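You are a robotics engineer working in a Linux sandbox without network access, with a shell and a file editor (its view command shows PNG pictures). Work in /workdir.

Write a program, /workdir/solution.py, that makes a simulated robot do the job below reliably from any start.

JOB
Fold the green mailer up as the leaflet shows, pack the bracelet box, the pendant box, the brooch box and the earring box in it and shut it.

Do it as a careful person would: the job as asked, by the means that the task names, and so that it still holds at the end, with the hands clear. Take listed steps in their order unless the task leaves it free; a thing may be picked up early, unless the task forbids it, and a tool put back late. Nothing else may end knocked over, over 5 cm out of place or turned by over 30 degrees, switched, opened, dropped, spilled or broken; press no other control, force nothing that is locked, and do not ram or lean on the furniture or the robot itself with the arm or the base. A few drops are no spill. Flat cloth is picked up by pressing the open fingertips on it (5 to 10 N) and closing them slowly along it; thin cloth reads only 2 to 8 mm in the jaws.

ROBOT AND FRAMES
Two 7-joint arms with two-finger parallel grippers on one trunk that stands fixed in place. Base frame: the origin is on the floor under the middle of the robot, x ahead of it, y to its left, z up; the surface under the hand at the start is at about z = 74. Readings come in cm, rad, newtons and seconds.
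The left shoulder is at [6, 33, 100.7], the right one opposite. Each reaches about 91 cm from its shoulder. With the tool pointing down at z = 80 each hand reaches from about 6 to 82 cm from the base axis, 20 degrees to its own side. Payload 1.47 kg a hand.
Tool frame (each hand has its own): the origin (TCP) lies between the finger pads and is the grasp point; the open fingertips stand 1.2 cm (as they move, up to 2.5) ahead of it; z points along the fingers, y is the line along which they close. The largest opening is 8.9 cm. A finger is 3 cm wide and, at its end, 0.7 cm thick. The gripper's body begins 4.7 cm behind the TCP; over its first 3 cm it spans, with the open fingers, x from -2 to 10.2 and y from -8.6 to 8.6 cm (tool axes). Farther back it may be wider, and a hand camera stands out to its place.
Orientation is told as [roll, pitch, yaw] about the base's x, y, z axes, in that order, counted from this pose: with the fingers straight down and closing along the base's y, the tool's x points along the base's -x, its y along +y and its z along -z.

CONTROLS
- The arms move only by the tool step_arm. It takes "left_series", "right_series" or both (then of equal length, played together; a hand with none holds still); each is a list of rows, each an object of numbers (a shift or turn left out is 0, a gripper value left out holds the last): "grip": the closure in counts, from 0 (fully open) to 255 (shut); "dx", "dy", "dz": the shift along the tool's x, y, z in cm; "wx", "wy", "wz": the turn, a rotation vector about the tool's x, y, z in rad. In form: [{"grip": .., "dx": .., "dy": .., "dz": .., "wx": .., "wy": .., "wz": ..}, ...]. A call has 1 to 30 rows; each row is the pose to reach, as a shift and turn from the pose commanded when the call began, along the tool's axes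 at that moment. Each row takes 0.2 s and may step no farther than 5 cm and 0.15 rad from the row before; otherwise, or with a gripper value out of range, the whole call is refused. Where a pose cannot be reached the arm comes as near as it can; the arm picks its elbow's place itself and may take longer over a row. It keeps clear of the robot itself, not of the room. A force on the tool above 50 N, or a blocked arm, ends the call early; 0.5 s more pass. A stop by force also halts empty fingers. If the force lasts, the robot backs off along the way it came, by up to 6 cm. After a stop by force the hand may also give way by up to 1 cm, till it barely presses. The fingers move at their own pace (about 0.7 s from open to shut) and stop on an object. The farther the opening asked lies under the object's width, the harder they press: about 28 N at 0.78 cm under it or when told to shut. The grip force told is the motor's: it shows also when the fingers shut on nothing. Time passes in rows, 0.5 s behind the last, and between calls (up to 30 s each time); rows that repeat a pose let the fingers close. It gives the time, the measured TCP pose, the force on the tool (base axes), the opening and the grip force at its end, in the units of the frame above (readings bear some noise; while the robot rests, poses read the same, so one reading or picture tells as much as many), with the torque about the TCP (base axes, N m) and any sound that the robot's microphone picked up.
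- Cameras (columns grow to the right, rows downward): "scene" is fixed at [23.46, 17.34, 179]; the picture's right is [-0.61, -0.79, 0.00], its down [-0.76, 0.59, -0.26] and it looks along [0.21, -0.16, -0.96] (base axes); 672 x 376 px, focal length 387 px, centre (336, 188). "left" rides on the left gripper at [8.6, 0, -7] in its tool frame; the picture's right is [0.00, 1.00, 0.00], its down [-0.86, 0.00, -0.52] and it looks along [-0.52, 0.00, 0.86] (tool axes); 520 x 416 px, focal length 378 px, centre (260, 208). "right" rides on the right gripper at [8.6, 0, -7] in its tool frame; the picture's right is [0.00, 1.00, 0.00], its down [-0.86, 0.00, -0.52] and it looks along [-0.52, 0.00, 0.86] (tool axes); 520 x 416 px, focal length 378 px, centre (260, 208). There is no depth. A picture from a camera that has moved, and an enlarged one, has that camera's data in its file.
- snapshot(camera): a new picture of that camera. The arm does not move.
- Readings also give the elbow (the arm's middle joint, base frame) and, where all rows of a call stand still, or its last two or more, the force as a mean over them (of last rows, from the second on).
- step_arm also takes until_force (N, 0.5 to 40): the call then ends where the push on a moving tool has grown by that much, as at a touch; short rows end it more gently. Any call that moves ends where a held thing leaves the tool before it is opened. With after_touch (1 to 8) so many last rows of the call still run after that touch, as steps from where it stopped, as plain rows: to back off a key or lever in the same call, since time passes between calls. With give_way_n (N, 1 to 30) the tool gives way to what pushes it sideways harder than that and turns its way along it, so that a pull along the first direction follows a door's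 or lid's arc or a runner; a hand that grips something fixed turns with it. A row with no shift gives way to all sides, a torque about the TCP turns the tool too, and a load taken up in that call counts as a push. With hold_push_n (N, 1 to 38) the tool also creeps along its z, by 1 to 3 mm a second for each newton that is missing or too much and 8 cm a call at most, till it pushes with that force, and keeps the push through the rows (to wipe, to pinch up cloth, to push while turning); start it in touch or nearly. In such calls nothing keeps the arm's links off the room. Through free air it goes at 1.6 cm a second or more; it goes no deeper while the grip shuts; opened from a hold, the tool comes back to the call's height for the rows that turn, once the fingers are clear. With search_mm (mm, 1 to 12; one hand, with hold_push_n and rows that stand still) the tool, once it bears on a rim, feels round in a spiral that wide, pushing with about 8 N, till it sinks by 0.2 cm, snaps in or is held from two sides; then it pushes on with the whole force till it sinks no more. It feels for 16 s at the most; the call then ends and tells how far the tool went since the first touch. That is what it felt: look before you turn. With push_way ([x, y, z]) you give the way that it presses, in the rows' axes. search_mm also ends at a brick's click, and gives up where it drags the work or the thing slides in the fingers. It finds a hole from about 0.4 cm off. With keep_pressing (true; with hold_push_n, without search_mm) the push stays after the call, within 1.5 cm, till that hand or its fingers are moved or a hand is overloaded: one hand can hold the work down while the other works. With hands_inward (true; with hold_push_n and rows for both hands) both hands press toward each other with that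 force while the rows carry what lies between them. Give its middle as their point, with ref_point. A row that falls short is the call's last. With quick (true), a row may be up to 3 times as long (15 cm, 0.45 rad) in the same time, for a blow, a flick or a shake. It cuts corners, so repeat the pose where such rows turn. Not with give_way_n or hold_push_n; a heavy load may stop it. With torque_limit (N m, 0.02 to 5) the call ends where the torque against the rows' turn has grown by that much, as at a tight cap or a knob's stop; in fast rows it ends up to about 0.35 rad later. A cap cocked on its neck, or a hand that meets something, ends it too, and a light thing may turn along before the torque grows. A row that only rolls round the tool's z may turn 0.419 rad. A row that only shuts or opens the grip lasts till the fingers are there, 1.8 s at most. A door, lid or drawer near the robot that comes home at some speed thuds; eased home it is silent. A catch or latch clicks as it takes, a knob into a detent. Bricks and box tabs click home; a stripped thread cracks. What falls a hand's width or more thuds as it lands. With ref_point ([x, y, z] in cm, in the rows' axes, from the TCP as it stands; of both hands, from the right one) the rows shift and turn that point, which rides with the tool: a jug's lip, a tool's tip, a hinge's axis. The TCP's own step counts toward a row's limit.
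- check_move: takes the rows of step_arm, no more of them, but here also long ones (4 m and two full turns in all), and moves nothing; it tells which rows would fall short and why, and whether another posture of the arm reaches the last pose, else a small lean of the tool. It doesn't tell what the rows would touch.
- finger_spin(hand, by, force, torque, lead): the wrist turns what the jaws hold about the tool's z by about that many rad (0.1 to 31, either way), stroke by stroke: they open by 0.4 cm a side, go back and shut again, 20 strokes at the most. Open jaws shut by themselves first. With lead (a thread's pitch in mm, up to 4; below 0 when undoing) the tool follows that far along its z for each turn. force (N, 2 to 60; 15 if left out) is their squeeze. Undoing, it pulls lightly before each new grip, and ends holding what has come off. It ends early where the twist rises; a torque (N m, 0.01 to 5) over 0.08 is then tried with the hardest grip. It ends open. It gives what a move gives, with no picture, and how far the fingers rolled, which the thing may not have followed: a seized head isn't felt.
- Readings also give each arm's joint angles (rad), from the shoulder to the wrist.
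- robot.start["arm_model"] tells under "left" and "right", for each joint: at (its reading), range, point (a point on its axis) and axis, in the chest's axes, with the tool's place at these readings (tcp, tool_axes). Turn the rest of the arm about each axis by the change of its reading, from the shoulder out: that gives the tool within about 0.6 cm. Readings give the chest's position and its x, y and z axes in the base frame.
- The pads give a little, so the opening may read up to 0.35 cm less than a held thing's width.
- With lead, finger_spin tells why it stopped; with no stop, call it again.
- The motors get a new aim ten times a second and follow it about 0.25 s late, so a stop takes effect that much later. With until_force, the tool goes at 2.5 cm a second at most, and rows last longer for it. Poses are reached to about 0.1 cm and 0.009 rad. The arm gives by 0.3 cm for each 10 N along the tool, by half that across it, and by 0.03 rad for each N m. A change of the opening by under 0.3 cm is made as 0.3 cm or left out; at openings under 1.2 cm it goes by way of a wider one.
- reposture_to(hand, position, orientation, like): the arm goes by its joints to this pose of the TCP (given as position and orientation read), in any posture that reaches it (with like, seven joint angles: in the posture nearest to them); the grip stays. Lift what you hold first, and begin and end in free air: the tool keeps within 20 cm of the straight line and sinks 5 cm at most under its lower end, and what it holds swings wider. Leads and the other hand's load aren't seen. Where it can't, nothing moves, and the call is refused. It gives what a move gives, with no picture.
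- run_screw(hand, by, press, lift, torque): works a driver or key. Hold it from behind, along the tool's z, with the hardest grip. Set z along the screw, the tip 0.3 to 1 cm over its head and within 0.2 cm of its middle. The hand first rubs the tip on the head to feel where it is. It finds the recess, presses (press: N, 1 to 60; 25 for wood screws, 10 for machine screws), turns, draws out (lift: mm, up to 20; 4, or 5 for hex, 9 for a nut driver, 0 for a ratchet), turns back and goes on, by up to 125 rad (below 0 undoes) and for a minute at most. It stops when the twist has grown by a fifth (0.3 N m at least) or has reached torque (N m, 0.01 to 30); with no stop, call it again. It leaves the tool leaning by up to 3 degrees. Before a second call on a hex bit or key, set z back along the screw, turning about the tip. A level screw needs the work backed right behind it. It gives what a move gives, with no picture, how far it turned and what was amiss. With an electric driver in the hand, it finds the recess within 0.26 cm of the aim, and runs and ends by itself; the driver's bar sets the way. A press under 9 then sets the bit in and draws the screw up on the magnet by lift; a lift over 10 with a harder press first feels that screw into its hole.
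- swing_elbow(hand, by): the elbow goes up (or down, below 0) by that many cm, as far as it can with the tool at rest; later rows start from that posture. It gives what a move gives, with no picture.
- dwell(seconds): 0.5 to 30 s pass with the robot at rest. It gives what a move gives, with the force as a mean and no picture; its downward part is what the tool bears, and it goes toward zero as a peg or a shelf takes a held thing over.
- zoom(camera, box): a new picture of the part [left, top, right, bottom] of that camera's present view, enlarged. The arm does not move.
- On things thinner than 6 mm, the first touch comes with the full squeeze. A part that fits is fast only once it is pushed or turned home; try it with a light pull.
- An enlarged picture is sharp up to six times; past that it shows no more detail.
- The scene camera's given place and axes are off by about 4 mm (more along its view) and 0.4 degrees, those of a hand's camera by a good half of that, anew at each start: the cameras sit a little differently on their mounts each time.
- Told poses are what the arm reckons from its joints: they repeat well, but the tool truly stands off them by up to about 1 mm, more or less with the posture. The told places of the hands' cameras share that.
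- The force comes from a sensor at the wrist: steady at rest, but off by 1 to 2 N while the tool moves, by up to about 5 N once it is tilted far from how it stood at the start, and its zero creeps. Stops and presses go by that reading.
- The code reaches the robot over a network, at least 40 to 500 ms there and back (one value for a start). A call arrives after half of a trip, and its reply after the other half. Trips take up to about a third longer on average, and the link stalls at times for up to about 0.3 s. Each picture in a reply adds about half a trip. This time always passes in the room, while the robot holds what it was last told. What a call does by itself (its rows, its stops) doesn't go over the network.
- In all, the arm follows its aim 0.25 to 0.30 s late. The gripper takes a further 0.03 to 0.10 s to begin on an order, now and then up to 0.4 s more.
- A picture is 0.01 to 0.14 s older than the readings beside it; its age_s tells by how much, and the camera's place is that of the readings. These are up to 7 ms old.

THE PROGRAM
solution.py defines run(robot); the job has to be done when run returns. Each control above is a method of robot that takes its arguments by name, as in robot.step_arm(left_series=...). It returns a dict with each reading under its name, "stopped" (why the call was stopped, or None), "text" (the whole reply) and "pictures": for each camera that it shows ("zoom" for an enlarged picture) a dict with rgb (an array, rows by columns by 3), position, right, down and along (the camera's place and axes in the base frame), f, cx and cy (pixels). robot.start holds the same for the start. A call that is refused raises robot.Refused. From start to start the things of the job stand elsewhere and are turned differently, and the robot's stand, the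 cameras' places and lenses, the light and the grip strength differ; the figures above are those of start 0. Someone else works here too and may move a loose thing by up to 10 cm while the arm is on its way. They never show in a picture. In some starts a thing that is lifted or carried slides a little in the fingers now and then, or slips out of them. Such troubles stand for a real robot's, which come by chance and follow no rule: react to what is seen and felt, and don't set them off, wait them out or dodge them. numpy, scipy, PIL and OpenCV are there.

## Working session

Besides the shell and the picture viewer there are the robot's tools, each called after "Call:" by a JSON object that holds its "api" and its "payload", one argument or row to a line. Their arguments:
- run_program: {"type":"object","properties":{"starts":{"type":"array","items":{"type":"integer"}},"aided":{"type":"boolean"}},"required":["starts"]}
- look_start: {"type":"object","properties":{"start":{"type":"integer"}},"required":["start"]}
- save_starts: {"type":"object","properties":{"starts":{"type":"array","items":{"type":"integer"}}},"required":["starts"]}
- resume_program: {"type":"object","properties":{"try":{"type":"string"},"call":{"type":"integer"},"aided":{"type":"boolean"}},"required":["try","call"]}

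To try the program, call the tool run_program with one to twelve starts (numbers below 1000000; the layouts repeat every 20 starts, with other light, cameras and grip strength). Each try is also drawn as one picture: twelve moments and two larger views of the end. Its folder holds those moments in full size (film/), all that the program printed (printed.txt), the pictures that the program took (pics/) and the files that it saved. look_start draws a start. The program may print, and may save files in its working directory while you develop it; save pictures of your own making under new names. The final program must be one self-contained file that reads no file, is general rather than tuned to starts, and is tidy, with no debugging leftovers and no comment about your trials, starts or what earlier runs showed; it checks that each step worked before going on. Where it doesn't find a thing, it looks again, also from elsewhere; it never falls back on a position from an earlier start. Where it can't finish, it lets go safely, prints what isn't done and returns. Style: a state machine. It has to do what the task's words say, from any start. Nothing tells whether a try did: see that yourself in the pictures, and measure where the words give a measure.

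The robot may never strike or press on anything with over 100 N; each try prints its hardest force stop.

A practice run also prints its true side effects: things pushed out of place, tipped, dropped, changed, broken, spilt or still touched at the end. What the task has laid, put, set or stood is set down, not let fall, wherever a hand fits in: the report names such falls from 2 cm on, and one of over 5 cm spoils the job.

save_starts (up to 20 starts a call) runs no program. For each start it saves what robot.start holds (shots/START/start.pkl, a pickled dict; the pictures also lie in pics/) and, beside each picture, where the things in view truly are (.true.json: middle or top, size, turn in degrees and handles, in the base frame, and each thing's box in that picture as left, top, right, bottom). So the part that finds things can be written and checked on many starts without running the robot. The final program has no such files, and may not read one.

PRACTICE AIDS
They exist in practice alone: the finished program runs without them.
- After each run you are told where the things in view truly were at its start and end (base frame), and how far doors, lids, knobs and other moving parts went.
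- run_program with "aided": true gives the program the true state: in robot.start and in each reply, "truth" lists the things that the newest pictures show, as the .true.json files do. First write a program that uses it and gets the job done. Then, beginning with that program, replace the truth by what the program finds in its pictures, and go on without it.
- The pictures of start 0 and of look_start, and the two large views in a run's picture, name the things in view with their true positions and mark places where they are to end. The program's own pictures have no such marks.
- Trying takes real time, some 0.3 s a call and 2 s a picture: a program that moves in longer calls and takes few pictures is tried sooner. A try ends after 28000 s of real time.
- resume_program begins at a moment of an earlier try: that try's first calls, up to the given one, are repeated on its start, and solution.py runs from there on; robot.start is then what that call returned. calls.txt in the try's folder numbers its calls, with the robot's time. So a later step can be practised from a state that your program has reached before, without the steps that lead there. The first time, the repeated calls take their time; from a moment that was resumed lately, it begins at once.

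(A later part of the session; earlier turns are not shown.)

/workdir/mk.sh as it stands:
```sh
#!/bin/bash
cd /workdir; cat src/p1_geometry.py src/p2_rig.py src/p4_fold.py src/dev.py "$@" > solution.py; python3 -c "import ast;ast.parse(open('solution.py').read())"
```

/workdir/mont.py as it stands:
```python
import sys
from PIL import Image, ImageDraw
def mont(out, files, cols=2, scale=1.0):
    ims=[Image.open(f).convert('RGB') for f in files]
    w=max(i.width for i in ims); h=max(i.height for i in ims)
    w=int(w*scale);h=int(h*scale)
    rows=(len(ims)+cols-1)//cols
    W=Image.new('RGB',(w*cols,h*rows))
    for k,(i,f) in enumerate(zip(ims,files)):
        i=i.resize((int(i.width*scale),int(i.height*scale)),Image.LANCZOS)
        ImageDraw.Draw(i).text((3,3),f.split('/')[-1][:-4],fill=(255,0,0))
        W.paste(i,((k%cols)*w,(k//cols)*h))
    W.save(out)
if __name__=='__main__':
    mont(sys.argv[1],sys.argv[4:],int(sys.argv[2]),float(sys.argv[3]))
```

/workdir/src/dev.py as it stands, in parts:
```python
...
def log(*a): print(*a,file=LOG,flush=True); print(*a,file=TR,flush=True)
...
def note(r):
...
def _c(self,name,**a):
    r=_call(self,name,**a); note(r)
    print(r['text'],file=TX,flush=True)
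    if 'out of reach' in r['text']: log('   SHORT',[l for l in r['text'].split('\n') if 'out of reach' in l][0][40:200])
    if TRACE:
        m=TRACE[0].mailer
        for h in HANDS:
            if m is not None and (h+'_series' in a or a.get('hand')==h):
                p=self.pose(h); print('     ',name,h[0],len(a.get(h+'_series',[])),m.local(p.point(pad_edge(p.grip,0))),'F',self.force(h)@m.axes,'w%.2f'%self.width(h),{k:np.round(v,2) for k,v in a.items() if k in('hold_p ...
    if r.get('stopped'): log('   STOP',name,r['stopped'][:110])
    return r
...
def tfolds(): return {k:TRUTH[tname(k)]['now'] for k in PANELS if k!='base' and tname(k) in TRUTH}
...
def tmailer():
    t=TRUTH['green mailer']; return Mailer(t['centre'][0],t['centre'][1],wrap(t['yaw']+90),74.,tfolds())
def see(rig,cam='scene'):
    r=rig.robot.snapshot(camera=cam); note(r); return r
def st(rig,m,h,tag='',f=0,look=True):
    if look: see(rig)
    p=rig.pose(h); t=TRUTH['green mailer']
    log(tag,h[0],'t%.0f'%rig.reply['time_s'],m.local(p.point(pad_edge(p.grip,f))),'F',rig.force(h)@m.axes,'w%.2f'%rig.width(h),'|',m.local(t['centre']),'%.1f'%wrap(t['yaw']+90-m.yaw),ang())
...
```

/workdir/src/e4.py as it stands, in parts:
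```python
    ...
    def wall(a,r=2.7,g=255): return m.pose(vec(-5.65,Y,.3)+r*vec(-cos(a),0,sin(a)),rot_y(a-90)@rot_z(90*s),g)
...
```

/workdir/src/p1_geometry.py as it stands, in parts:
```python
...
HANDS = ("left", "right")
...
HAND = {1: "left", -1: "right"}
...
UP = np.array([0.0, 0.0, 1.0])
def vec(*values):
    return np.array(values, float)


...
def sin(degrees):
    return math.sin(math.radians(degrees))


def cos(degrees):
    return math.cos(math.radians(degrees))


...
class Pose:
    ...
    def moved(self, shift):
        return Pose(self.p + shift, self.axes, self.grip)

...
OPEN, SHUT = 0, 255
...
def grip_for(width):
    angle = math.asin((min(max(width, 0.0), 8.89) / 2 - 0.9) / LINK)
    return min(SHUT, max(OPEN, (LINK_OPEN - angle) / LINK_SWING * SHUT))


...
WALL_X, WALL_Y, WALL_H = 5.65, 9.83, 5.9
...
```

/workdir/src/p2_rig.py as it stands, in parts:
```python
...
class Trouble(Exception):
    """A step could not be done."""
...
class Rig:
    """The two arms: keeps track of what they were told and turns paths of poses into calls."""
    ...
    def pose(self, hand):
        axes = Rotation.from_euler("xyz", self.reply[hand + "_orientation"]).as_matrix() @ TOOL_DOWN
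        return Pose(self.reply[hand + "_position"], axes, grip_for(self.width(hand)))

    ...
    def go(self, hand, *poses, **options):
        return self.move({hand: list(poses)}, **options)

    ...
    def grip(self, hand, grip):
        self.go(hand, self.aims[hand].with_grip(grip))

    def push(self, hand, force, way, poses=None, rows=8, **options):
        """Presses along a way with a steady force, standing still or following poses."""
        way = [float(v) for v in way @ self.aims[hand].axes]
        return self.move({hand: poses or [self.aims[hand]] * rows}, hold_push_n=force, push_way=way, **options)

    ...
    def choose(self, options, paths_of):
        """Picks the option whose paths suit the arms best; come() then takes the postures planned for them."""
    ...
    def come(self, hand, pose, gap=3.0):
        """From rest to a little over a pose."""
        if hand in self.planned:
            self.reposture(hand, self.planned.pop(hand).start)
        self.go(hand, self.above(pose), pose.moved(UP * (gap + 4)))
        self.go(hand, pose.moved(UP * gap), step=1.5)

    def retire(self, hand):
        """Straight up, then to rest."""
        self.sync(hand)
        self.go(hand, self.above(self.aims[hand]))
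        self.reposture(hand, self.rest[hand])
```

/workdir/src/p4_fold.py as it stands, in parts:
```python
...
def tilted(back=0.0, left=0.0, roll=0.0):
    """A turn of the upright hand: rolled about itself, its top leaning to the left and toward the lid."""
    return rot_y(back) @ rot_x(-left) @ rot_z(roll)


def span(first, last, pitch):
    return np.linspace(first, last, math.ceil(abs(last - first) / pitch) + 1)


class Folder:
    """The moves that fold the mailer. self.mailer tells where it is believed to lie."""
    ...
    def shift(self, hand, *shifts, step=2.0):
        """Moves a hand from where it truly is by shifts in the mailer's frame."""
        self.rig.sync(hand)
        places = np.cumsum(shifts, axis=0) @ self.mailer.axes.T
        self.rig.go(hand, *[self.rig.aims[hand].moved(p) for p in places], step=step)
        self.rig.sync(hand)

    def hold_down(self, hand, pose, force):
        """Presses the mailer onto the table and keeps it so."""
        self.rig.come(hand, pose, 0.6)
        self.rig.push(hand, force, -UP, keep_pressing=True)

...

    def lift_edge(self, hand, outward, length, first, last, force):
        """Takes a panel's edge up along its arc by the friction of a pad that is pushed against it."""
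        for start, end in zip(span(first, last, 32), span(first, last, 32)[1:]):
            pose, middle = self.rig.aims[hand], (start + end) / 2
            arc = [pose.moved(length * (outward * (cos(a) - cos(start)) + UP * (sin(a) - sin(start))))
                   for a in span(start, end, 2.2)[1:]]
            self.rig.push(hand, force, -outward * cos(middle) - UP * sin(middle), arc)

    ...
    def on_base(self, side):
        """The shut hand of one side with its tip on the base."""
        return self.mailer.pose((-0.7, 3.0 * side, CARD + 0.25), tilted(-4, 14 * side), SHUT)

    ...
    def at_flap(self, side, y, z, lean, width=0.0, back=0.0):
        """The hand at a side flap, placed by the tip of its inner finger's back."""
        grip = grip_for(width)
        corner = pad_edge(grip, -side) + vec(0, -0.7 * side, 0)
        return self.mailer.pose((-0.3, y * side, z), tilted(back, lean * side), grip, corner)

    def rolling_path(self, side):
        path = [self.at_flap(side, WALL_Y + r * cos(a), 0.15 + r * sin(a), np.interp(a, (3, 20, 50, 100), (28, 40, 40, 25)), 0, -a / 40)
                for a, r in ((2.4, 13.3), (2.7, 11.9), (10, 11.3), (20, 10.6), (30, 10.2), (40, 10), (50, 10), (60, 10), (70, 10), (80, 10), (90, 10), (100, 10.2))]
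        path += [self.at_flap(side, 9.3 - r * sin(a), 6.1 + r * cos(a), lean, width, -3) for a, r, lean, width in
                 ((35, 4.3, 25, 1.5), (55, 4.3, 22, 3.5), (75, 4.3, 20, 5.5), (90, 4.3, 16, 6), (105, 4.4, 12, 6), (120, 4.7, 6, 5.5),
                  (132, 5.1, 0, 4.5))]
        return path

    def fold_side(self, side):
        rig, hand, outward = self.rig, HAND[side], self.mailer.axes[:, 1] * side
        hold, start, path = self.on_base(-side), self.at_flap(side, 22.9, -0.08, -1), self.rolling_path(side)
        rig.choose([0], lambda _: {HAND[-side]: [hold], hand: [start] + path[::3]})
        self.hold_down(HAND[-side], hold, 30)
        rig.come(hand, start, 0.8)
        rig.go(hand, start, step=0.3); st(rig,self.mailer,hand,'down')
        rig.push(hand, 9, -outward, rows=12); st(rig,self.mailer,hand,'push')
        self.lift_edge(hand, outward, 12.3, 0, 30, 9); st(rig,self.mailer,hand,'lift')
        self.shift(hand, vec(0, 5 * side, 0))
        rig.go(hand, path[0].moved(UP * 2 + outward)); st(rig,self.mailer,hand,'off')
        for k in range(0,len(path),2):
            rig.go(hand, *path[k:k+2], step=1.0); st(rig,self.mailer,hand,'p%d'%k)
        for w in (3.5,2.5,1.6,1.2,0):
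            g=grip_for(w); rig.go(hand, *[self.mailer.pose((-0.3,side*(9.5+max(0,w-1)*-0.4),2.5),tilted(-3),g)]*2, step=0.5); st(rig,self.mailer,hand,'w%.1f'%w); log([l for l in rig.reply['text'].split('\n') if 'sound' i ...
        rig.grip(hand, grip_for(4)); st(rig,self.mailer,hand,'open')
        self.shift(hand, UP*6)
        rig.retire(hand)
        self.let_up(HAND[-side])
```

Call:
{"api": "resume_program", "payload": {
  "try": "runs/035_start13",
  "call": 166,
  "aided": true
}}

```text
start 13: the program ran to its end; ended at 385 s after 111 calls; force stops 0; side effects: none; picture: runs/036_start13/film.png
truly, at the start (base frame, cm): green mailer middle [43.3, -3.0, 74.1], turned -85.0 degrees; bracelet box middle [55.6, 29.5, 74.8], turned 41.0 degrees; green mailer inside top [43.7, -3.0, 74.3], turned -85.0 degrees; pendant box middle [77.2, -25.9, 74.8], turned 49.0 degrees; brooch box middle [50.8, -37.5, 74.8], turned -171.0 degrees; earring box middle [34.5, 28.8, 74.8], turned -2.0 degrees; green mailer left inner wall middle [41.5, 16.2, 74.1], turned to 0.0 degrees (shut 90.0, open 0.0); green mailer left wall top middle [41.8, 13.0, 74.1], turned to 0.0 degrees (shut 90.0, open 0.0); green mailer right wall top middle [44.8, -19.0, 74.1], turned to 0.0 degrees (shut 90.0, open 0.0); green mailer right outer wall middle [44.5, -15.7, 74.1], turned to -0.0 degrees (shut 90.0, open 0.0); green mailer right inner wall middle [45.1, -22.2, 74.1], turned to 0.0 degrees (shut 90.0, open 0.0); green mailer left back ear middle [50.6, 9.7, 74.1], turned to 0.0 degrees (shut 90.0, open 0.0); green mailer right front ear middle [36.0, -15.7, 74.1], turned to -0.0 degrees (shut 90.0, open 0.0); green mailer left outer wall middle [42.1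, 9.7, 74.1], turned to -0.0 degrees (shut 90.0, open 0.0); green mailer right back ear middle [52.9, -14.1, 74.1], turned to 0.0 degrees (shut 90.0, open 0.0); green mailer left lid wing middle [59.3, 9.4, 74.1], turned to 0.0 degrees (shut 90.0, open 0.0)
truly, at the end (base frame, cm): green mailer middle [40.4, 0.1, 74.1], turned -92.0 degrees; bracelet box middle [55.6, 29.5, 74.8], turned 41.0 degrees; green mailer inside top [40.8, 0.1, 74.3], turned -92.0 degrees; pendant box middle [77.2, -25.9, 74.8], turned 49.0 degrees; brooch box middle [50.8, -37.5, 74.8], turned -171.0 degrees; earring box middle [34.5, 28.8, 74.8], turned -2.0 degrees; green mailer right lid wing middle [46.5, -10.9, 85.6], turned to 0.0 degrees (shut 90.0, open 0.0); green mailer left lid wing middle [47.2, 10.8, 85.6], turned to 0.1 degrees (shut 90.0, open 0.0); green mailer left inner wall middle [40.7, 11.5, 80.9], turned to 65.4 degrees (shut 90.0, open 0.0); green mailer left wall top middle [40.8, 13.9, 79.0], turned to 31.3 degrees (shut 90.0, open 0.0); green mailer right inner wall middle [39.8, -19.1, 74.6], turned to -0.6 degrees (shut 90.0, open 0.0); green mailer right wall top middle [39.9, -15.9, 74.2], turned to 7.1 degrees (shut 90.0, open 0.0); green mailer left outer wall middle [40.7, 11.9, 76.4], turned to 49.4 degrees (shut 90.0, open 0.0); green mailer left front ear middle [37.2, 10.1, 77.2], turned to 81.5 degrees (shut 90.0, open 0.0); green mailer right front ear middle [36.5, -9.8, 77.2], turned to 76.7 degrees (shut 90.0, open 0.0); green mailer right back ear middle [43.6, -10.2, 77.1], turned to 72.4 degrees (shut 90.0, open 0.0)
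truly, parts that move: green mailer left inner wall turns from 90 (shut) to 0 (open) degrees: 0 at the start, -1.6 to 115 on the way, 65.4 at the end; green mailer left wall top turns from 90 (shut) to 0 (open) degrees: 0 at the start, 0 to 65 on the way, 31.3 at the end; green mailer right wall top turns from 90 (shut) to 0 (open) degrees: 0 at the start, -0.2 to 7.1 on the way, 7.1 at the end; green mailer right outer wall turns from 90 (shut) to 0 (open) degrees: -0 at the start, -0 to -0 on the way, -0 at the end; green mailer right inner wall turns from 90 (shut) to 0 (open) degrees: 0 at the start, -0.6 to 0.1 on the way, -0.6 at the end; green mailer left back ear turns from 90 (shut) to 0 (open) degrees: 0 at the start, -17.4 to 143.8 on the way, 85.8 at the end; green mailer right front ear turns from 90 (shut) to 0 (open) degrees: -0 at the start, -10.3 to 150.9 on the way, 76.7 at the end; green mailer left outer wall turns from 90 (shut) to 0 (open) degrees: -0 at the start, -0 to 89.6 on the way, 49.4 at the end
```

```bash
cd /workdir && d=$(ls -d runs/*|tail -1); cat $d/log.txt
```

```text
  option 0 0.36
down l t276 [-0.31 23.66  0.02] F [-1.7   0.27  3.3 ] w0.00 | [0.1 0.1 0.1] 0.0 fr=79.2 ba=80.9 Lfe~76.6 Lbe~72.7 Rfe=76.7 Rbe=72.4
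push l t279 [-0.26 22.53  0.02] F [2.75 8.75 2.  ] w0.00 | [0.1 0.1 0.1] 0.0 fr=79.2 ba=80.9 Lfe=76.6 Lbe~72.7 Rfe=76.7 Rbe=72.4
lift l t283 [-0.24 20.02  6.01] F [-0.41  0.59 -0.4 ] w0.00 | [0.1 0.1 0.1] 0.0 fr=79.2 ba=80.9 Lfe=76.6 Lbe=72.7 Lt=6.1 Li=-1.6 Rfe=76.7 Rbe=72.4
off l t285 [-0.32 24.74  2.34] F [0.7  0.21 1.3 ] w0.00 | [0.1 0.1 0.1] 0.0 fr=79.2 ba=80.9 Lfe~76.6 Lbe~72.7 Lt=6.1 Li=-1.6 Rfe=76.7 Rbe=72.4
p0 l t287 [-0.33 22.57  0.37] F [1.95 2.93 1.  ] w0.00 | [0.1 0.1 0.1] 0.0 fr=79.2 ba=80.9 Lfe~76.6 Lbe~72.7 Lt=6.2 Rfe=76.7 Rbe=72.4
p2 l t289 [-0.17 21.07  3.52] F [ 1.21 11.12  7.6 ] w0.00 | [0.1 0.1 0.1] 0.0 fr=79.2 ba=80.9 Lfe=76.6 Lbe~72.7 Lt=24.3 Li=13.6 Rfe=76.7 Rbe=72.4
p4 l t290 [-0.35 18.15  6.08] F [1.46 2.03 1.7 ] w0.00 | [0.1 0.1 0.1] 0.0 fr=79.2 ba=80.9 Lfe=76.6 Lbe=72.7 Lo=11.5 Lt=35.3 Li=24.1 Rfe=76.7 Rbe=72.4
p6 l t292 [-0.35 15.46  8.4 ] F [-0.03  1.6   1.7 ] w0.00 | [0.1 0.1 0.1] 0.0 fr=79.2 ba=80.9 Lfe=76.6 Lbe=72.7 Lo=31.3 Lt=37.9 Li=22.3 Rfe=76.7 Rbe=72.4
p8 l t293 [-0.29 12.24  9.67] F [0.47 1.51 2.  ] w0.00 | [0.1 0.1 0.1] 0.0 fr=78.4 ba=77.3 Lfe=77.7 Lbe=76.9 Lo=51.4 Lt=39.0 Li=21.4 Rfe=76.7 Rbe=72.4
p10 l t295 [-0.3   8.75  9.94] F [1.18 0.92 1.8 ] w0.00 | [0.1 0.1 0.1] 0.0 fr=77.5 ba=76.6 Lfe=84.9 Lbe~84.7 Lo=74.1 Lt=36.6 Li=19.5 Rfe=76.7 Rbe=72.4
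p12 l t296 [-0.31  8.07  7.72] F [-0.11  0.5   2.3 ] w3.20 | [0.1 0.1 0.1] 0.0 fr=77.5 ba=76.6 Lfe=89.2 Lbe~84.7 Lo=88.7 Lt=43.4 Li=22.2 Rfe=76.7 Rbe=72.4
p14 l t297 [-0.19  8.57  5.14] F [0.59 0.61 2.6 ] w5.70 | [0.1 0.1 0.1] 0.0 fr=77.7 ba=77.0 Lfe=95.1 Lbe~84.7 Lo=89.6 Lt=65.0 Li=35.9 Rfe=76.7 Rbe=72.4
p16 l t298 [-0.33  8.64  3.37] F [ 0.11 -0.4   2.5 ] w5.18 | [0.1 0.1 0.1] 0.0 fr=77.7 ba=77.1 Lfe=92.6 Lbe~84.7 Lo=89.4 Lt=57.8 Li=75.6 Rfe=76.7 Rbe=72.4
p18 l t299 [-0.31  8.39  2.74] F [ 1.02 -1.38  1.9 ] w4.22 | [0.1 0.2 0.1] 0.0 fr=77.7 ba=77.2 Lfe=89.0 Lbe~84.7 Lo=88.2 Lt=55.0 Li=88.2 Rfe=76.7 Rbe=72.4
w3.5 l t300 [-0.32  8.41  2.58] F [-0.76 -2.11  1.2 ] w3.23 | [0.1 0.2 0.1] 0.0 fr=77.8 ba=77.4 Lfe=89.1 Lbe~84.7 Lo=88.6 Lt=51.9 Li=96.9 Rfe=76.7 Rbe=72.4
[]
w2.5 l t302 [-0.3   8.72  2.53] F [ 1.08 -4.38  1.1 ] w2.59 | [0.2 0.2 0.1] 0.0 fr=77.9 ba=77.7 Lfe=89.2 Lbe~84.7 Lo=89.1 Lt=49.3 Li=106.6 Rfe=76.7 Rbe=72.4
[]
w1.6 l t303 [-0.3   8.97  2.54] F [ 0.68 -4.79  1.3 ] w2.24 | [0.19 0.3  0.1 ] 0.0 fr=78.3 ba=78.1 Lfe=89.3 Lbe~84.7 Lo=89.4 Lt=48.1 Li=112.1 Rfe=76.7 Rbe=72.4
[]
w1.2 l t304 [-0.29  9.12  2.54] F [ 0.39 -5.39  0.9 ] w1.98 | [0.19 0.3  0.1 ] 0.0 fr=78.8 ba=78.8 Lfe=89.4 Lbe~84.7 Lo=89.6 Lt=49.0 Li=114.4 Rfe=76.7 Rbe=72.4
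[]
w0.0 l t305 [-0.3   9.2   2.51] F [ 2.1  -5.96  0.6 ] w1.82 | [0.19 0.3  0.1 ] 0.0 fr=79.2 ba=79.2 Lfe=89.4 Lbe~84.7 Lo=89.6 Lt=50.4 Li=115.0 Rfe=76.7 Rbe=72.4
[]
open l t307 [-0.36  9.22  2.63] F [-0.69 -0.31  0.5 ] w3.65 | [0.19 0.3  0.1 ] 0.0 fr=79.7 ba=79.8 Lfe=89.3 Lbe~84.7 Lo=88.9 Lt=46.1 Li=107.0 Rfe=76.7 Rbe=72.4
end l t321 [-2.74 32.33 26.58] F [-0.31  0.49 -0.1 ] w3.65 | [0.1 0.2 0.1] 0.0 fr=79.6 ba=79.6 Lfe~77.9 Lbe~84.7 Lo=49.2 Lt=31.3 Li=65.3 Rfe=76.7 Rbe=72.4
  option 0 0.43
down r t339 [ -0.29 -23.64   0.01] F [-2.09 -0.44  3.  ] w0.00 | [0.  0.  0.1] 0.0 fr=81.9 ba=81.6 Lfe=85.1 Lbe~85.8 Lo=45.1 Lt=31.2 Li=88.8 Rfe~76.7 Rbe~72.4
push r t342 [ -0.31 -22.34   0.01] F [-0.35 -8.41  3.5 ] w0.00 | [0.09 0.3  0.1 ] -1.0 fr=82.5 ba=82.3 Lfe=92.7 Lbe~85.8 Lo=48.1 Lt=31.1 Li=89.2 Rfe~76.7 Rbe~72.4
lift r t346 [ -0.32 -19.04   5.75] F [-1.31  0.28 -0.2 ] w0.00 | [0.28 1.01 0.1 ] -1.0 fr=84.3 ba=84.2 Lfe=108.5 Lbe~85.8 Lo=55.1 Lt=31.0 Li=89.2 Rfe=76.6 Rbe~72.4 Rt=7.0
off r t349 [ -0.38 -24.73   2.36] F [-0.8   0.19  0.2 ] w0.00 | [0.28 1.01 0.1 ] -1.0 fr=84.6 ba=84.5 Lfe=109.1 Lbe~85.8 Lo=55.4 Lt=29.7 Li=90.5 Rfe=76.6 Rbe=72.4 Rt=7.0
p0 r t350 [ -0.35 -22.39   0.34] F [-1.    0.08  0.2 ] w0.00 | [0.28 1.01 0.1 ] -1.0 fr=84.7 ba=84.6 Lfe=109.5 Lbe~85.8 Lo=55.5 Lt=29.1 Li=91.1 Rfe=76.6 Rbe~72.4 Rt=7.0
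p2 r t352 [ -0.31 -20.46   3.33] F [-1.    0.08  0.3 ] w0.00 | [0.28 1.01 0.1 ] -1.0 fr=84.7 ba=84.6 Lfe=110.0 Lbe~85.8 Lo=55.6 Lt=28.9 Li=91.2 Rfe=76.6 Rbe~72.4 Rt=7.1
p4 r t354 [ -0.36 -18.07   6.11] F [-0.91  0.58  0.2 ] w0.00 | [0.28 1.01 0.1 ] -1.0 fr=84.8 ba=84.7 Lfe=110.5 Lbe~85.8 Lo=55.7 Lt=28.9 Li=91.2 Rfe=76.6 Rbe~72.4 Rt=7.1
p6 r t355 [ -0.3  -15.41   8.36] F [-1.01  0.38 -0.4 ] w0.00 | [0.28 1.01 0.1 ] -1.0 fr=84.9 ba=84.8 Lfe=110.8 Lbe~85.8 Lo=55.8 Lt=28.8 Li=91.4 Rfe=76.6 Rbe~72.4 Rt=7.1
p8 r t356 [ -0.39 -12.15   9.62] F [-0.8   0.09  0.4 ] w0.00 | [0.28 1.01 0.1 ] -1.0 fr=85.0 ba=84.8 Lfe=111.5 Lbe~85.8 Lo=55.9 Lt=28.7 Li=91.4 Rfe=76.6 Rbe=72.4 Rt=7.1
p10 r t358 [-0.36 -8.71  9.86] F [-0.71  0.29 -0.1 ] w0.00 | [0.28 1.01 0.1 ] -1.0 fr=85.0 ba=84.9 Lfe=111.8 Lbe~85.8 Lo=55.9 Lt=28.6 Li=91.5 Rfe=76.6 Rbe=72.4 Rt~7.1
p12 r t359 [-0.35 -8.01  7.6 ] F [-1.11  0.48 -0.2 ] w3.20 | [0.28 1.01 0.1 ] -1.0 fr=85.1 ba=85.0 Lfe=112.1 Lbe~85.8 Lo=56.0 Lt=28.6 Li=91.6 Rfe=76.6 Rbe=72.4 Rt~7.1
p14 r t360 [-0.32 -8.54  5.01] F [-0.51  0.49  0.3 ] w5.70 | [0.28 1.01 0.1 ] -1.0 fr=85.1 ba=85.0 Lfe=112.3 Lbe~85.8 Lo=56.0 Lt~28.6 Li=91.6 Rfe=76.6 Rbe=72.4 Rt=7.1
p16 r t362 [-0.35 -8.58  3.37] F [-1.11  0.48  0.4 ] w5.18 | [0.28 1.01 0.1 ] -1.0 fr=85.2 ba=85.1 Lfe=112.5 Lbe~85.8 Lo=56.0 Lt~28.6 Li=91.6 Rfe=76.6 Rbe~72.4 Rt=7.1
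p18 r t363 [-0.36 -8.5   2.67] F [-1.    0.08  0.4 ] w4.19 | [0.28 1.01 0.1 ] -1.0 fr=85.2 ba=85.1 Lfe=112.7 Lbe~85.8 Lo=56.1 Lt~28.6 Li=91.7 Rfe=76.6 Rbe~72.4 Rt=7.1
w3.5 r t364 [-0.4  -8.51  2.48] F [-0.9  -0.12  0.5 ] w3.20 | [0.28 1.11 0.1 ] -1.0 fr=85.3 ba=85.2 Lfe=112.7 Lbe~85.8 Lo=56.1 Lt~28.6 Li=91.7 Rfe=76.6 Rbe~72.4 Rt=7.1
[]
w2.5 r t365 [-0.35 -8.91  2.47] F [-1.   -0.12  0.3 ] w2.21 | [0.28 1.11 0.1 ] -1.0 fr=85.3 ba=85.2 Lfe=112.7 Lbe~85.8 Lo=56.1 Lt~28.6 Li=91.7 Rfe=76.6 Rbe~72.4 Rt=7.1
[]
w1.6 r t366 [-0.4  -9.24  2.51] F [-0.8   0.09  0.2 ] w1.41 | [0.28 1.11 0.1 ] -1.0 fr=85.4 ba=85.3 Lfe=112.7 Lbe~85.8 Lo=56.1 Lt~28.6 Li=91.7 Rfe=76.7 Rbe~72.4 Rt=7.1
[]
w1.2 r t367 [-0.36 -9.37  2.45] F [-0.71  0.59  0.3 ] w0.99 | [0.28 1.11 0.1 ] -1.0 fr=85.4 ba=85.3 Lfe=112.8 Lbe~85.8 Lo=56.1 Lt~28.6 Li=91.7 Rfe=76.7 Rbe~72.4 Rt=7.1
[]
w0.0 r t369 [-0.3  -9.11  2.46] F [ 0.67  7.61 -0.3 ] w0.51 | [0.28 1.11 0.1 ] -1.0 fr=85.4 ba=85.4 Lfe=112.8 Lbe~85.8 Lo=56.1 Lt~28.6 Li=91.7 Rfe=81.1 Rbe~72.4 Rt=7.1
[]
open r t371 [-0.33 -8.85  2.53] F [-0.61  0.29 -0.3 ] w3.68 | [0.28 1.11 0.1 ] -1.0 fr=85.4 ba=85.3 Lfe=112.5 Lbe~85.8 Lo=56.0 Lt~28.6 Li=91.8 Rfe=76.7 Rbe~72.4 Rt=7.1
end l t385 [-2.82 32.18 26.51] F [-0.41  0.39 -0.4 ] w0.00 | [0.08 1.3  0.1 ] -1.0 fr=84.2 ba=85.4 Lfe=81.5 Lbe~85.8 Lo=49.4 Lt=31.3 Li=65.4 Rfe=76.7 Rbe=72.4 Rt=7.1
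```

```bash
cd /workdir && awk '$2>296 && $2<308' runs/036*/calls.txt | tr '\n' ';'; grep -m3 -A3 "time_s: 305" runs/036*/texts.txt | cut -c1-300 | head; cat > src/e9.py <<'E'
def run(robot):
    note(robot.start); rig=Rig(robot); f=Folder(rig); TRACE.append(f); see(rig); m=f.mailer=tmailer()
    rig.aims['left'].grip=SHUT; rig.aims['right'].grip=SHUT
    robot.snapshot(camera='left'); robot.snapshot(camera='right')
    try:
        for k in range(6):
            rig.shift('left',-UP*0.25,step=0.2); st(rig,m,'left','dn'); log(rig.reply['text'].split('\n')[0][:200])
    except Trouble as t: log('TROUBLE',t)
    robot.snapshot(camera='left')
E
./mk.sh src/e9.py
```

```text
198 297.2 s step_arm;199 297.2 s snapshot;200 298.2 s step_arm;201 298.3 s snapshot;202 299.2 s step_arm;203 299.3 s snapshot;204 300.5 s step_arm;205 300.5 s snapshot;206 301.6 s step_arm;207 301.6 s snapshot;208 302.6 s step_arm;209 302.7 s snapshot;210 304.3 s step_arm;211 304.3 s snapshot;212 305.3 s step_arm;213 305.4 s snapshot;214 307.2 s step_arm;215 307.3 s snapshot;time_s: 305.3
left_position: [39.94, 7.82, 79.01]
left_orientation: [-0.005, -0.049, -0.018]
left_ft_force: [2.0, -6.0, 0.6]
```

Call:
{"api": "resume_program", "payload": {
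  "try": "runs/036_start13",
  "call": 212,
  "aided": true
}}

```text
start 13: the program ran to its end; ended at 313 s after 16 calls; force stops 0; side effects: mailer is still touched; mailer left side is still touched; mailer left inner is still touched; picture: runs/037_start13/film.png
truly, at the start (base frame, cm): green mailer middle [43.3, -3.0, 74.1], turned -85.0 degrees; bracelet box middle [55.6, 29.5, 74.8], turned 41.0 degrees; green mailer inside top [43.7, -3.0, 74.3], turned -85.0 degrees; pendant box middle [77.2, -25.9, 74.8], turned 49.0 degrees; brooch box middle [50.8, -37.5, 74.8], turned -171.0 degrees; earring box middle [34.5, 28.8, 74.8], turned -2.0 degrees; green mailer left inner wall middle [41.5, 16.2, 74.1], turned to 0.0 degrees (shut 90.0, open 0.0); green mailer left wall top middle [41.8, 13.0, 74.1], turned to 0.0 degrees (shut 90.0, open 0.0); green mailer right wall top middle [44.8, -19.0, 74.1], turned to 0.0 degrees (shut 90.0, open 0.0); green mailer right outer wall middle [44.5, -15.7, 74.1], turned to -0.0 degrees (shut 90.0, open 0.0); green mailer right inner wall middle [45.1, -22.2, 74.1], turned to 0.0 degrees (shut 90.0, open 0.0); green mailer left back ear middle [50.6, 9.7, 74.1], turned to 0.0 degrees (shut 90.0, open 0.0); green mailer right front ear middle [36.0, -15.7, 74.1], turned to -0.0 degrees (shut 90.0, open 0.0); green mailer left outer wall middle [42.1, 9.7, 74.1], turned to -0.0 degrees (shut 90.0, open 0.0); green mailer right back ear middle [52.9, -14.1, 74.1], turned to 0.0 degrees (shut 90.0, open 0.0); green mailer left lid wing middle [59.3, 9.4, 74.1], turned to 0.0 degrees (shut 90.0, open 0.0)
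truly, at the end (base frame, cm): green mailer middle [40.4, -1.1, 74.1], turned -91.0 degrees; bracelet box middle [55.6, 29.5, 74.8], turned 41.0 degrees; green mailer inside top [40.8, -1.1, 74.3], turned -91.0 degrees; pendant box middle [77.2, -25.9, 74.8], turned 49.0 degrees; brooch box middle [50.8, -37.5, 74.8], turned -171.0 degrees; earring box middle [34.5, 28.8, 74.8], turned -2.0 degrees; green mailer left inner wall middle [40.6, 8.1, 77.5], turned to 119.6 degrees (shut 90.0, open 0.0); green mailer left wall top middle [40.6, 8.4, 80.2], turned to 60.0 degrees (shut 90.0, open 0.0); green mailer left outer wall middle [40.6, 8.8, 77.1], turned to 90.4 degrees (shut 90.0, open 0.0); green mailer left front ear middle [37.0, 8.5, 77.3], turned to 89.9 degrees (shut 90.0, open 0.0); green mailer left back ear middle [44.2, 8.4, 77.3], turned to 89.9 degrees (shut 90.0, open 0.0); green mailer front wall middle [34.3, -0.9, 77.0], turned to 81.2 degrees (shut 90.0, open 0.0); green mailer right front ear middle [36.5, -11.1, 77.3], turned to 76.7 degrees (shut 90.0, open 0.0); green mailer back wall middle [46.5, -1.2, 77.1], turned to 81.2 degrees (shut 90.0, open 0.0); green mailer right back ear middle [43.9, -11.4, 77.3], turned to 72.4 degrees (shut 90.0, open 0.0); green mailer right outer wall middle [40.2, -13.9, 74.2], turned to 0.0 degrees (shut 90.0, open 0.0)
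truly, parts that move: green mailer left inner wall turns from 90 (shut) to 0 (open) degrees: 0 at the start, -1.6 to 123.4 on the way, 119.6 at the end; green mailer left wall top turns from 90 (shut) to 0 (open) degrees: 0 at the start, 0 to 65 on the way, 60 at the end; green mailer right wall top turns from 90 (shut) to 0 (open) degrees: 0 at the start, -0.1 to 0 on the way, -0.1 at the end; green mailer right outer wall turns from 90 (shut) to 0 (open) degrees: -0 at the start, -0 to -0 on the way, 0 at the end; green mailer right inner wall turns from 90 (shut) to 0 (open) degrees: 0 at the start, 0 to 0.1 on the way, 0.1 at the end; green mailer left back ear turns from 90 (shut) to 0 (open) degrees: 0 at the start, 0 to 95.8 on the way, 89.9 at the end; green mailer right front ear turns from 90 (shut) to 0 (open) degrees: -0 at the start, -0 to 76.7 on the way, 76.7 at the end; green mailer left outer wall turns from 90 (shut) to 0 (open) degrees: -0 at the start, -0 to 90.5 on the way, 90.4 at the end
```

```bash
cd /workdir && d=$(ls -d runs/*|tail -1); cat $d/log.txt; grep -i "click\|sound" $d/texts.txt | head; python3 mont.py v/a.png 3 0.9 $d/pics/*left.png $d/pics/*right.png
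```

```text
dn l t307 [-0.49  9.28  2.38] F [ 0.11 -0.3   3.6 ] w0.99 | [0.  0.  0.1] 0.0 fr=80.0 ba=80.0 Lfe=90.0 Lbe~89.4 Lo=90.5 Lt=54.8 Li=123.4 Rfe~76.7 Rbe=72.4
time_s: 307.2
dn l t308 [-0.49  9.3   2.36] F [-1.83  1.87  8.3 ] w0.96 | [0.  0.  0.1] 0.0 fr=80.4 ba=80.4 Lfe=90.0 Lbe~89.4 Lo=90.5 Lt=56.5 Li=122.4 Rfe~76.7 Rbe=72.4
time_s: 308.2
dn l t309 [-0.49  9.32  2.34] F [-4.14  2.33 14.6 ] w0.93 | [0.  0.  0.1] 0.0 fr=80.7 ba=80.7 Lfe=89.9 Lbe~89.4 Lo=90.4 Lt=57.7 Li=121.7 Rfe~76.7 Rbe=72.4
time_s: 309.3
dn l t310 [-0.49  9.32  2.33] F [-5.75  2.7  18.9 ] w0.93 | [0.  0.  0.1] 0.0 fr=80.9 ba=80.9 Lfe=89.9 Lbe~89.4 Lo=90.4 Lt=58.4 Li=121.1 Rfe~76.7 Rbe=72.4
time_s: 310.4
dn l t311 [-0.47  9.31  2.32] F [-7.56  3.27 23.1 ] w0.93 | [0.  0.  0.1] 0.0 fr=81.0 ba=81.1 Lfe=89.9 Lbe~89.4 Lo=90.4 Lt=59.2 Li=120.3 Rfe~76.7 Rbe=72.4
time_s: 311.4
dn l t312 [-0.44  9.3   2.21] F [-8.36  3.45 26.8 ] w0.93 | [0.  0.  0.1] 0.0 fr=81.2 ba=81.2 Lfe=89.9 Lbe~89.4 Lo=90.4 Lt=59.9 Li=119.7 Rfe~76.7 Rbe=72.4
time_s: 312.5
```

View /workdir/v/a.png

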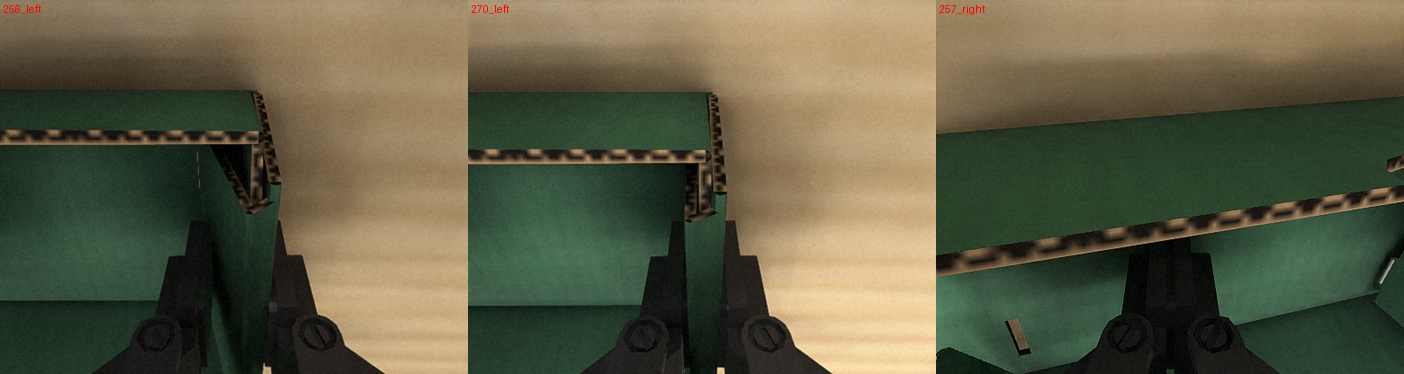

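```bash
cd /workdir
python3 - <<'E'
s=open('src/p4_fold.py').read()
a=s.index("    def rolling_path(self")
s=s[:a]+'''    def rolling_path(self, side):
        path = [self.at_flap(side, WALL_Y + r * cos(a), 0.15 + r * sin(a), np.interp(a, (38, 55, 100), (30, 38, 25)), 0, -a / 25)
                for a, r in ((38, 10.4), (48, 10), (60, 10), (70, 10), (80, 10), (90, 10), (100, 10.2))]
        path += [self.at_flap(side, 9.3 - r * sin(a), 6.1 + r * cos(a), lean, width, -5) for a, r, lean, width in
                 ((35, 4.3, 25, 1.5), (55, 4.3, 22, 3.5), (75, 4.3, 20, 5.5), (90, 4.3, 16, 6), (105, 4.4, 12, 6), (120, 4.7, 6, 5.5),
                  (132, 5.1, 0, 4.3))]
        return path

    def on_side_wall(self, side, y, z, width):
        return self.mailer.pose((0, side * y, z), tilted(-6), grip_for(width))

    def pinch_ears(self, side):
        """Takes both ears of one side by their tips and draws the long walls upright with them."""
        rig, hand = self.rig, HAND[side]
        rig.go(hand, self.on_side_wall(side, 10.2, 7.5, 4.5))
        rig.go(hand, *[self.on_side_wall(side, y, 2.0, w) for y, w in ((10.2, 4.5), (9.8, 2.5), (9.4, 1.2), (9.3, 0), (9.3, 0))], step=1.5)
        rig.grip(hand, SHUT); st(rig,self.mailer,hand,'pinch')
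        rig.push(hand, 14, -UP, rows=12, keep_pressing=True); st(rig,self.mailer,hand,'pinch2')

    def crack_flap(self, side):
        """Lifts a side flap by its edge, far enough to leave it standing off the table."""
        rig, hand, outward = self.rig, HAND[side], self.mailer.axes[:, 1] * side
        start = self.at_flap(side, 22.9, -0.08, 0)
        rig.come(hand, start, 0.8)
        rig.go(hand, start, step=0.3)
        rig.push(hand, 8, -outward, rows=12); st(rig,self.mailer,hand,'push')
        if side<0:
            self.lift_edge(hand, outward, 12.3, 0, 28, 8, 5.6)
        else:
            p=rig.aims[hand].moved(-outward*0.15)
            rig.go(hand, *[p.moved(outward*y+UP*z) for y,z in ((-.05,1),(-.25,2.2),(-.7,3.4),(-1.3,4.5),(-2.1,5.5))])
        st(rig,self.mailer,hand,'lift')
        self.shift(hand, vec(0, 5 * side, 0)); st(rig,self.mailer,hand,'off')

    def roll_side(self, side):
        rig, hand, outward = self.rig, HAND[side], self.mailer.axes[:, 1] * side
        start, path = self.at_flap(side, 22.9, 0.2, 11), self.rolling_path(side)
        rig.go(hand, start.moved(UP + outward))
        rig.go(hand, start, step=0.4)
        rig.push(hand, 5, -outward, rows=12); st(rig,self.mailer,hand,'push')
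        self.lift_edge(hand, outward, 12.3, 4, 34, 5); st(rig,self.mailer,hand,'lift')
        if tfolds()['outer',side]+tfolds()['top',side]<20: raise Trouble('no lift')
        for k in range(0,len(path),2):
            rig.go(hand, *path[k:k+2], step=1.0); st(rig,self.mailer,hand,'p%d'%k)
        for w in (3.0,2.0,1.2,0):
            rig.go(hand, *[self.on_side_wall(side, 9.5-max(0,w-1)*0.45, 2.4, w)]*2, step=0.5); rig.grip(hand,grip_for(w)); st(rig,self.mailer,hand,'w%.1f'%w)

    def fold_sides(self, side):
        rig = self.rig
        rig.choose([0], lambda _: {HAND[-side]: [self.on_base(-side), self.on_side_wall(-side, 10, 2, 0)], HAND[side]: [self.at_flap(side, 22.9, 0, 0)] + self.rolling_path(side)[::3]})
        self.hold_down(HAND[-side], self.on_base(-side), 30)
        self.crack_flap(side)
        self.shift(HAND[-side], UP * 1.5, UP * 6, step=1)
        self.pinch_ears(-side)
        self.roll_side(side)
        rig.push(HAND[side], 15, -UP, keep_pressing=True); st(rig,self.mailer,HAND[side],'held')
        rig.grip(HAND[-side], grip_for(4))
        self.shift(HAND[-side], UP * 7)
        self.crack_flap(-side)
        self.roll_side(-side)
        for hand in HANDS:
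            rig.grip(hand, grip_for(4)); st(rig,self.mailer,hand,'open')
            self.shift(hand, UP * 6)
            rig.retire(hand)
'''
s=s.replace("def lift_edge(self, hand, outward, length, first, last, force):","def lift_edge(self, hand, outward, length, first, last, force, pitch=2.2):").replace("span(start, end, 2.2)","span(start, end, pitch)")
open('src/p4_fold.py','w').write(s)
s=open('src/dev.py').read()
s=s.replace("    if r.get('stopped'):","    if 'click' in r['text'] or 'thud' in r['text']: log('   SOUND',[l for l in r['text'].split('\\n') if 'click' in l or 'thud' in l],[k for k in r if 'sound' in k])\n    if r.get('stopped'):")
open('src/dev.py','w').write(s)
E
cat > src/e8.py <<'E'
def run(robot):
    note(robot.start); rig=Rig(robot); f=Folder(rig); TRACE.append(f); see(rig); m=f.mailer=tmailer()
    try:
        f.fold_sides(-1); st(rig,f.mailer,'left','end'); f.mailer=tmailer()
    except Trouble as t: log('TROUBLE',t)
E
./mk.sh src/e8.py
```

```text
(no output)
```

Call:
{"api": "resume_program", "payload": {
  "try": "runs/035_start13",
  "call": 166,
  "aided": true
}}

```text
start 13: the program ran to its end; ended at 302 s after 28 calls; force stops 0; side effects: mailer left front ear is still touched; mailer left back ear is still touched; picture: runs/038_start13/film.png
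truly, at the start (base frame, cm): green mailer middle [43.3, -3.0, 74.1], turned -85.0 degrees; bracelet box middle [55.6, 29.5, 74.8], turned 41.0 degrees; green mailer inside top [43.7, -3.0, 74.3], turned -85.0 degrees; pendant box middle [77.2, -25.9, 74.8], turned 49.0 degrees; brooch box middle [50.8, -37.5, 74.8], turned -171.0 degrees; earring box middle [34.5, 28.8, 74.8], turned -2.0 degrees; green mailer left inner wall middle [41.5, 16.2, 74.1], turned to 0.0 degrees (shut 90.0, open 0.0); green mailer left wall top middle [41.8, 13.0, 74.1], turned to 0.0 degrees (shut 90.0, open 0.0); green mailer right wall top middle [44.8, -19.0, 74.1], turned to 0.0 degrees (shut 90.0, open 0.0); green mailer right outer wall middle [44.5, -15.7, 74.1], turned to -0.0 degrees (shut 90.0, open 0.0); green mailer right inner wall middle [45.1, -22.2, 74.1], turned to 0.0 degrees (shut 90.0, open 0.0); green mailer left back ear middle [50.6, 9.7, 74.1], turned to 0.0 degrees (shut 90.0, open 0.0); green mailer right front ear middle [36.0, -15.7, 74.1], turned to -0.0 degrees (shut 90.0, open 0.0); green mailer left outer wall middle [42.1, 9.7, 74.1], turned to -0.0 degrees (shut 90.0, open 0.0); green mailer right back ear middle [52.9, -14.1, 74.1], turned to 0.0 degrees (shut 90.0, open 0.0); green mailer left lid wing middle [59.3, 9.4, 74.1], turned to 0.0 degrees (shut 90.0, open 0.0)
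truly, at the end (base frame, cm): green mailer middle [40.3, -1.7, 74.2], turned -91.0 degrees; bracelet box middle [55.6, 29.5, 74.8], turned 41.0 degrees; green mailer inside top [40.7, -1.7, 74.3], turned -91.0 degrees; pendant box middle [77.2, -25.9, 74.8], turned 49.0 degrees; brooch box middle [50.8, -37.5, 74.8], turned -171.0 degrees; earring box middle [34.5, 28.8, 74.8], turned -2.0 degrees; green mailer left front ear middle [37.4, 7.8, 76.9], turned to 90.4 degrees (shut 90.0, open 0.0); green mailer left back ear middle [43.5, 7.7, 76.9], turned to 90.3 degrees (shut 90.0, open 0.0); green mailer left outer wall middle [40.5, 11.1, 74.2], turned to 0.1 degrees (shut 90.0, open 0.0); green mailer left wall top middle [40.6, 14.4, 74.2], turned to 0.0 degrees (shut 90.0, open 0.0); green mailer right wall top middle [39.9, -17.8, 74.2], turned to 1.3 degrees (shut 90.0, open 0.0); green mailer right inner wall middle [39.8, -21.0, 74.2], turned to -1.4 degrees (shut 90.0, open 0.0); green mailer right outer wall middle [40.0, -14.5, 74.2], turned to -0.0 degrees (shut 90.0, open 0.0); green mailer right front ear middle [36.9, -11.7, 76.9], turned to 76.5 degrees (shut 90.0, open 0.0); green mailer right back ear middle [43.2, -12.0, 76.9], turned to 72.3 degrees (shut 90.0, open 0.0); green mailer right lid wing middle [45.1, -12.7, 85.6], turned to 0.0 degrees (shut 90.0, open 0.0)
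truly, parts that move: green mailer left inner wall turns from 90 (shut) to 0 (open) degrees: 0 at the start, 0 to 0 on the way, -0 at the end; green mailer left wall top turns from 90 (shut) to 0 (open) degrees: 0 at the start, 0 to 0 on the way, 0 at the end; green mailer right wall top turns from 90 (shut) to 0 (open) degrees: 0 at the start, -0.1 to 17.2 on the way, 1.3 at the end; green mailer right outer wall turns from 90 (shut) to 0 (open) degrees: -0 at the start, -0 to 12.7 on the way, -0 at the end; green mailer right inner wall turns from 90 (shut) to 0 (open) degrees: 0 at the start, -1.6 to 14.7 on the way, -1.4 at the end; green mailer left back ear turns from 90 (shut) to 0 (open) degrees: 0 at the start, 0 to 90.8 on the way, 90.3 at the end; green mailer right front ear turns from 90 (shut) to 0 (open) degrees: -0 at the start, -0 to 76.7 on the way, 76.5 at the end; green mailer left outer wall turns from 90 (shut) to 0 (open) degrees: -0 at the start, -0 to 0.1 on the way, 0.1 at the end
```

```bash
cd /workdir && d=$(ls -d runs/*|tail -1); cat $d/log.txt
```

```text
  option 0 0.7
push r t279 [ -0.22 -22.71  -0.01] F [ 0.04 -7.8   2.1 ] w0.00 | [ 0.1 -0.1  0.1] 0.0 fr=79.2 ba=80.9 Lfe=76.6 Lbe=72.7 Rfe~76.7 Rbe~72.4
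lift r t280 [ -0.28 -20.82   5.7 ] F [-0.45 -2.91  1.  ] w0.00 | [ 0.1 -0.1  0.1] 0.0 fr=79.2 ba=80.9 Lfe=76.6 Lbe=72.7 Rfe=76.7 Rbe=72.4 Ro=12.7 Rt=17.2 Ri=14.7
off r t282 [ -0.29 -25.66   5.68] F [-0.8   0.09  0.4 ] w0.00 | [ 0.1 -0.1  0.1] 0.0 fr=79.2 ba=80.9 Lfe=76.6 Lbe=72.7 Rfe=76.7 Rbe~72.4 Ri=-1.6
pinch l t289 [-0.    9.2   2.04] F [-0.12  0.9   2.7 ] w0.32 | [ 0.01 -0.3   0.1 ] 0.0 fr=78.6 ba=80.2 Lfe=89.8 Lbe=89.7 Rfe~76.7 Rbe~72.4
pinch2 l t292 [0.07 9.08 1.38] F [-2.24  2.36  9.8 ] w0.32 | [ 0.01 -0.3   0.1 ] 0.0 fr=86.1 ba=86.5 Lfe=90.8 Lbe=90.8 Rfe~76.7 Rbe~72.4
push r t298 [ -0.25 -22.09   0.31] F [-0.96 -2.52  5.1 ] w0.00 | [ 0.11 -0.3   0.2 ] 0.0 fr=92.3 ba=92.3 Lfe=90.4 Lbe=90.3 Rfe~76.7 Rbe~72.4
lift r t302 [ -0.32 -17.36   5.21] F [-0.6  -0.21  0.  ] w0.00 | [ 0.11 -0.3   0.2 ] 0.0 fr=92.3 ba=92.3 Lfe=90.4 Lbe=90.3 Rfe=76.5 Rbe=72.3
TROUBLE no lift
```

```bash
cd /workdir && python3 - <<'E'
s=open('src/p4_fold.py').read()
a=s.index("        if side<0:\n            self.lift_edge"); b=s.index("        st(rig,self.mailer,hand,'lift')\n        self.shift(hand, vec(0, 5")
s=s[:a]+'''        p=rig.aims[hand]
        arc=[p.moved((12.3-0.025*a)*(outward*cos(a)+UP*sin(a))-12.3*outward) for a in span(5,55,5)]
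        if side<0:
            rig.push(hand, 8, -outward*cos(20)-UP*sin(20), arc)
        else:
            rig.go(hand, *[q.moved(-0.15*outward) for q in arc])
'''+s[b:]
s=s.replace("self.shift(hand, vec(0, 5 * side, 0)); st","self.shift(hand, vec(0, 2 * side, 1), vec(0, 7 * side, -2)); st")
s=s.replace("rig.push(hand, 14, -UP, rows=12, keep_pressing=True)","rig.push(hand, 14, -UP, rows=14, keep_pressing=True)")
open('src/p4_fold.py','w').write(s)
E
./mk.sh src/e8.py
```

```text
(no output)
```

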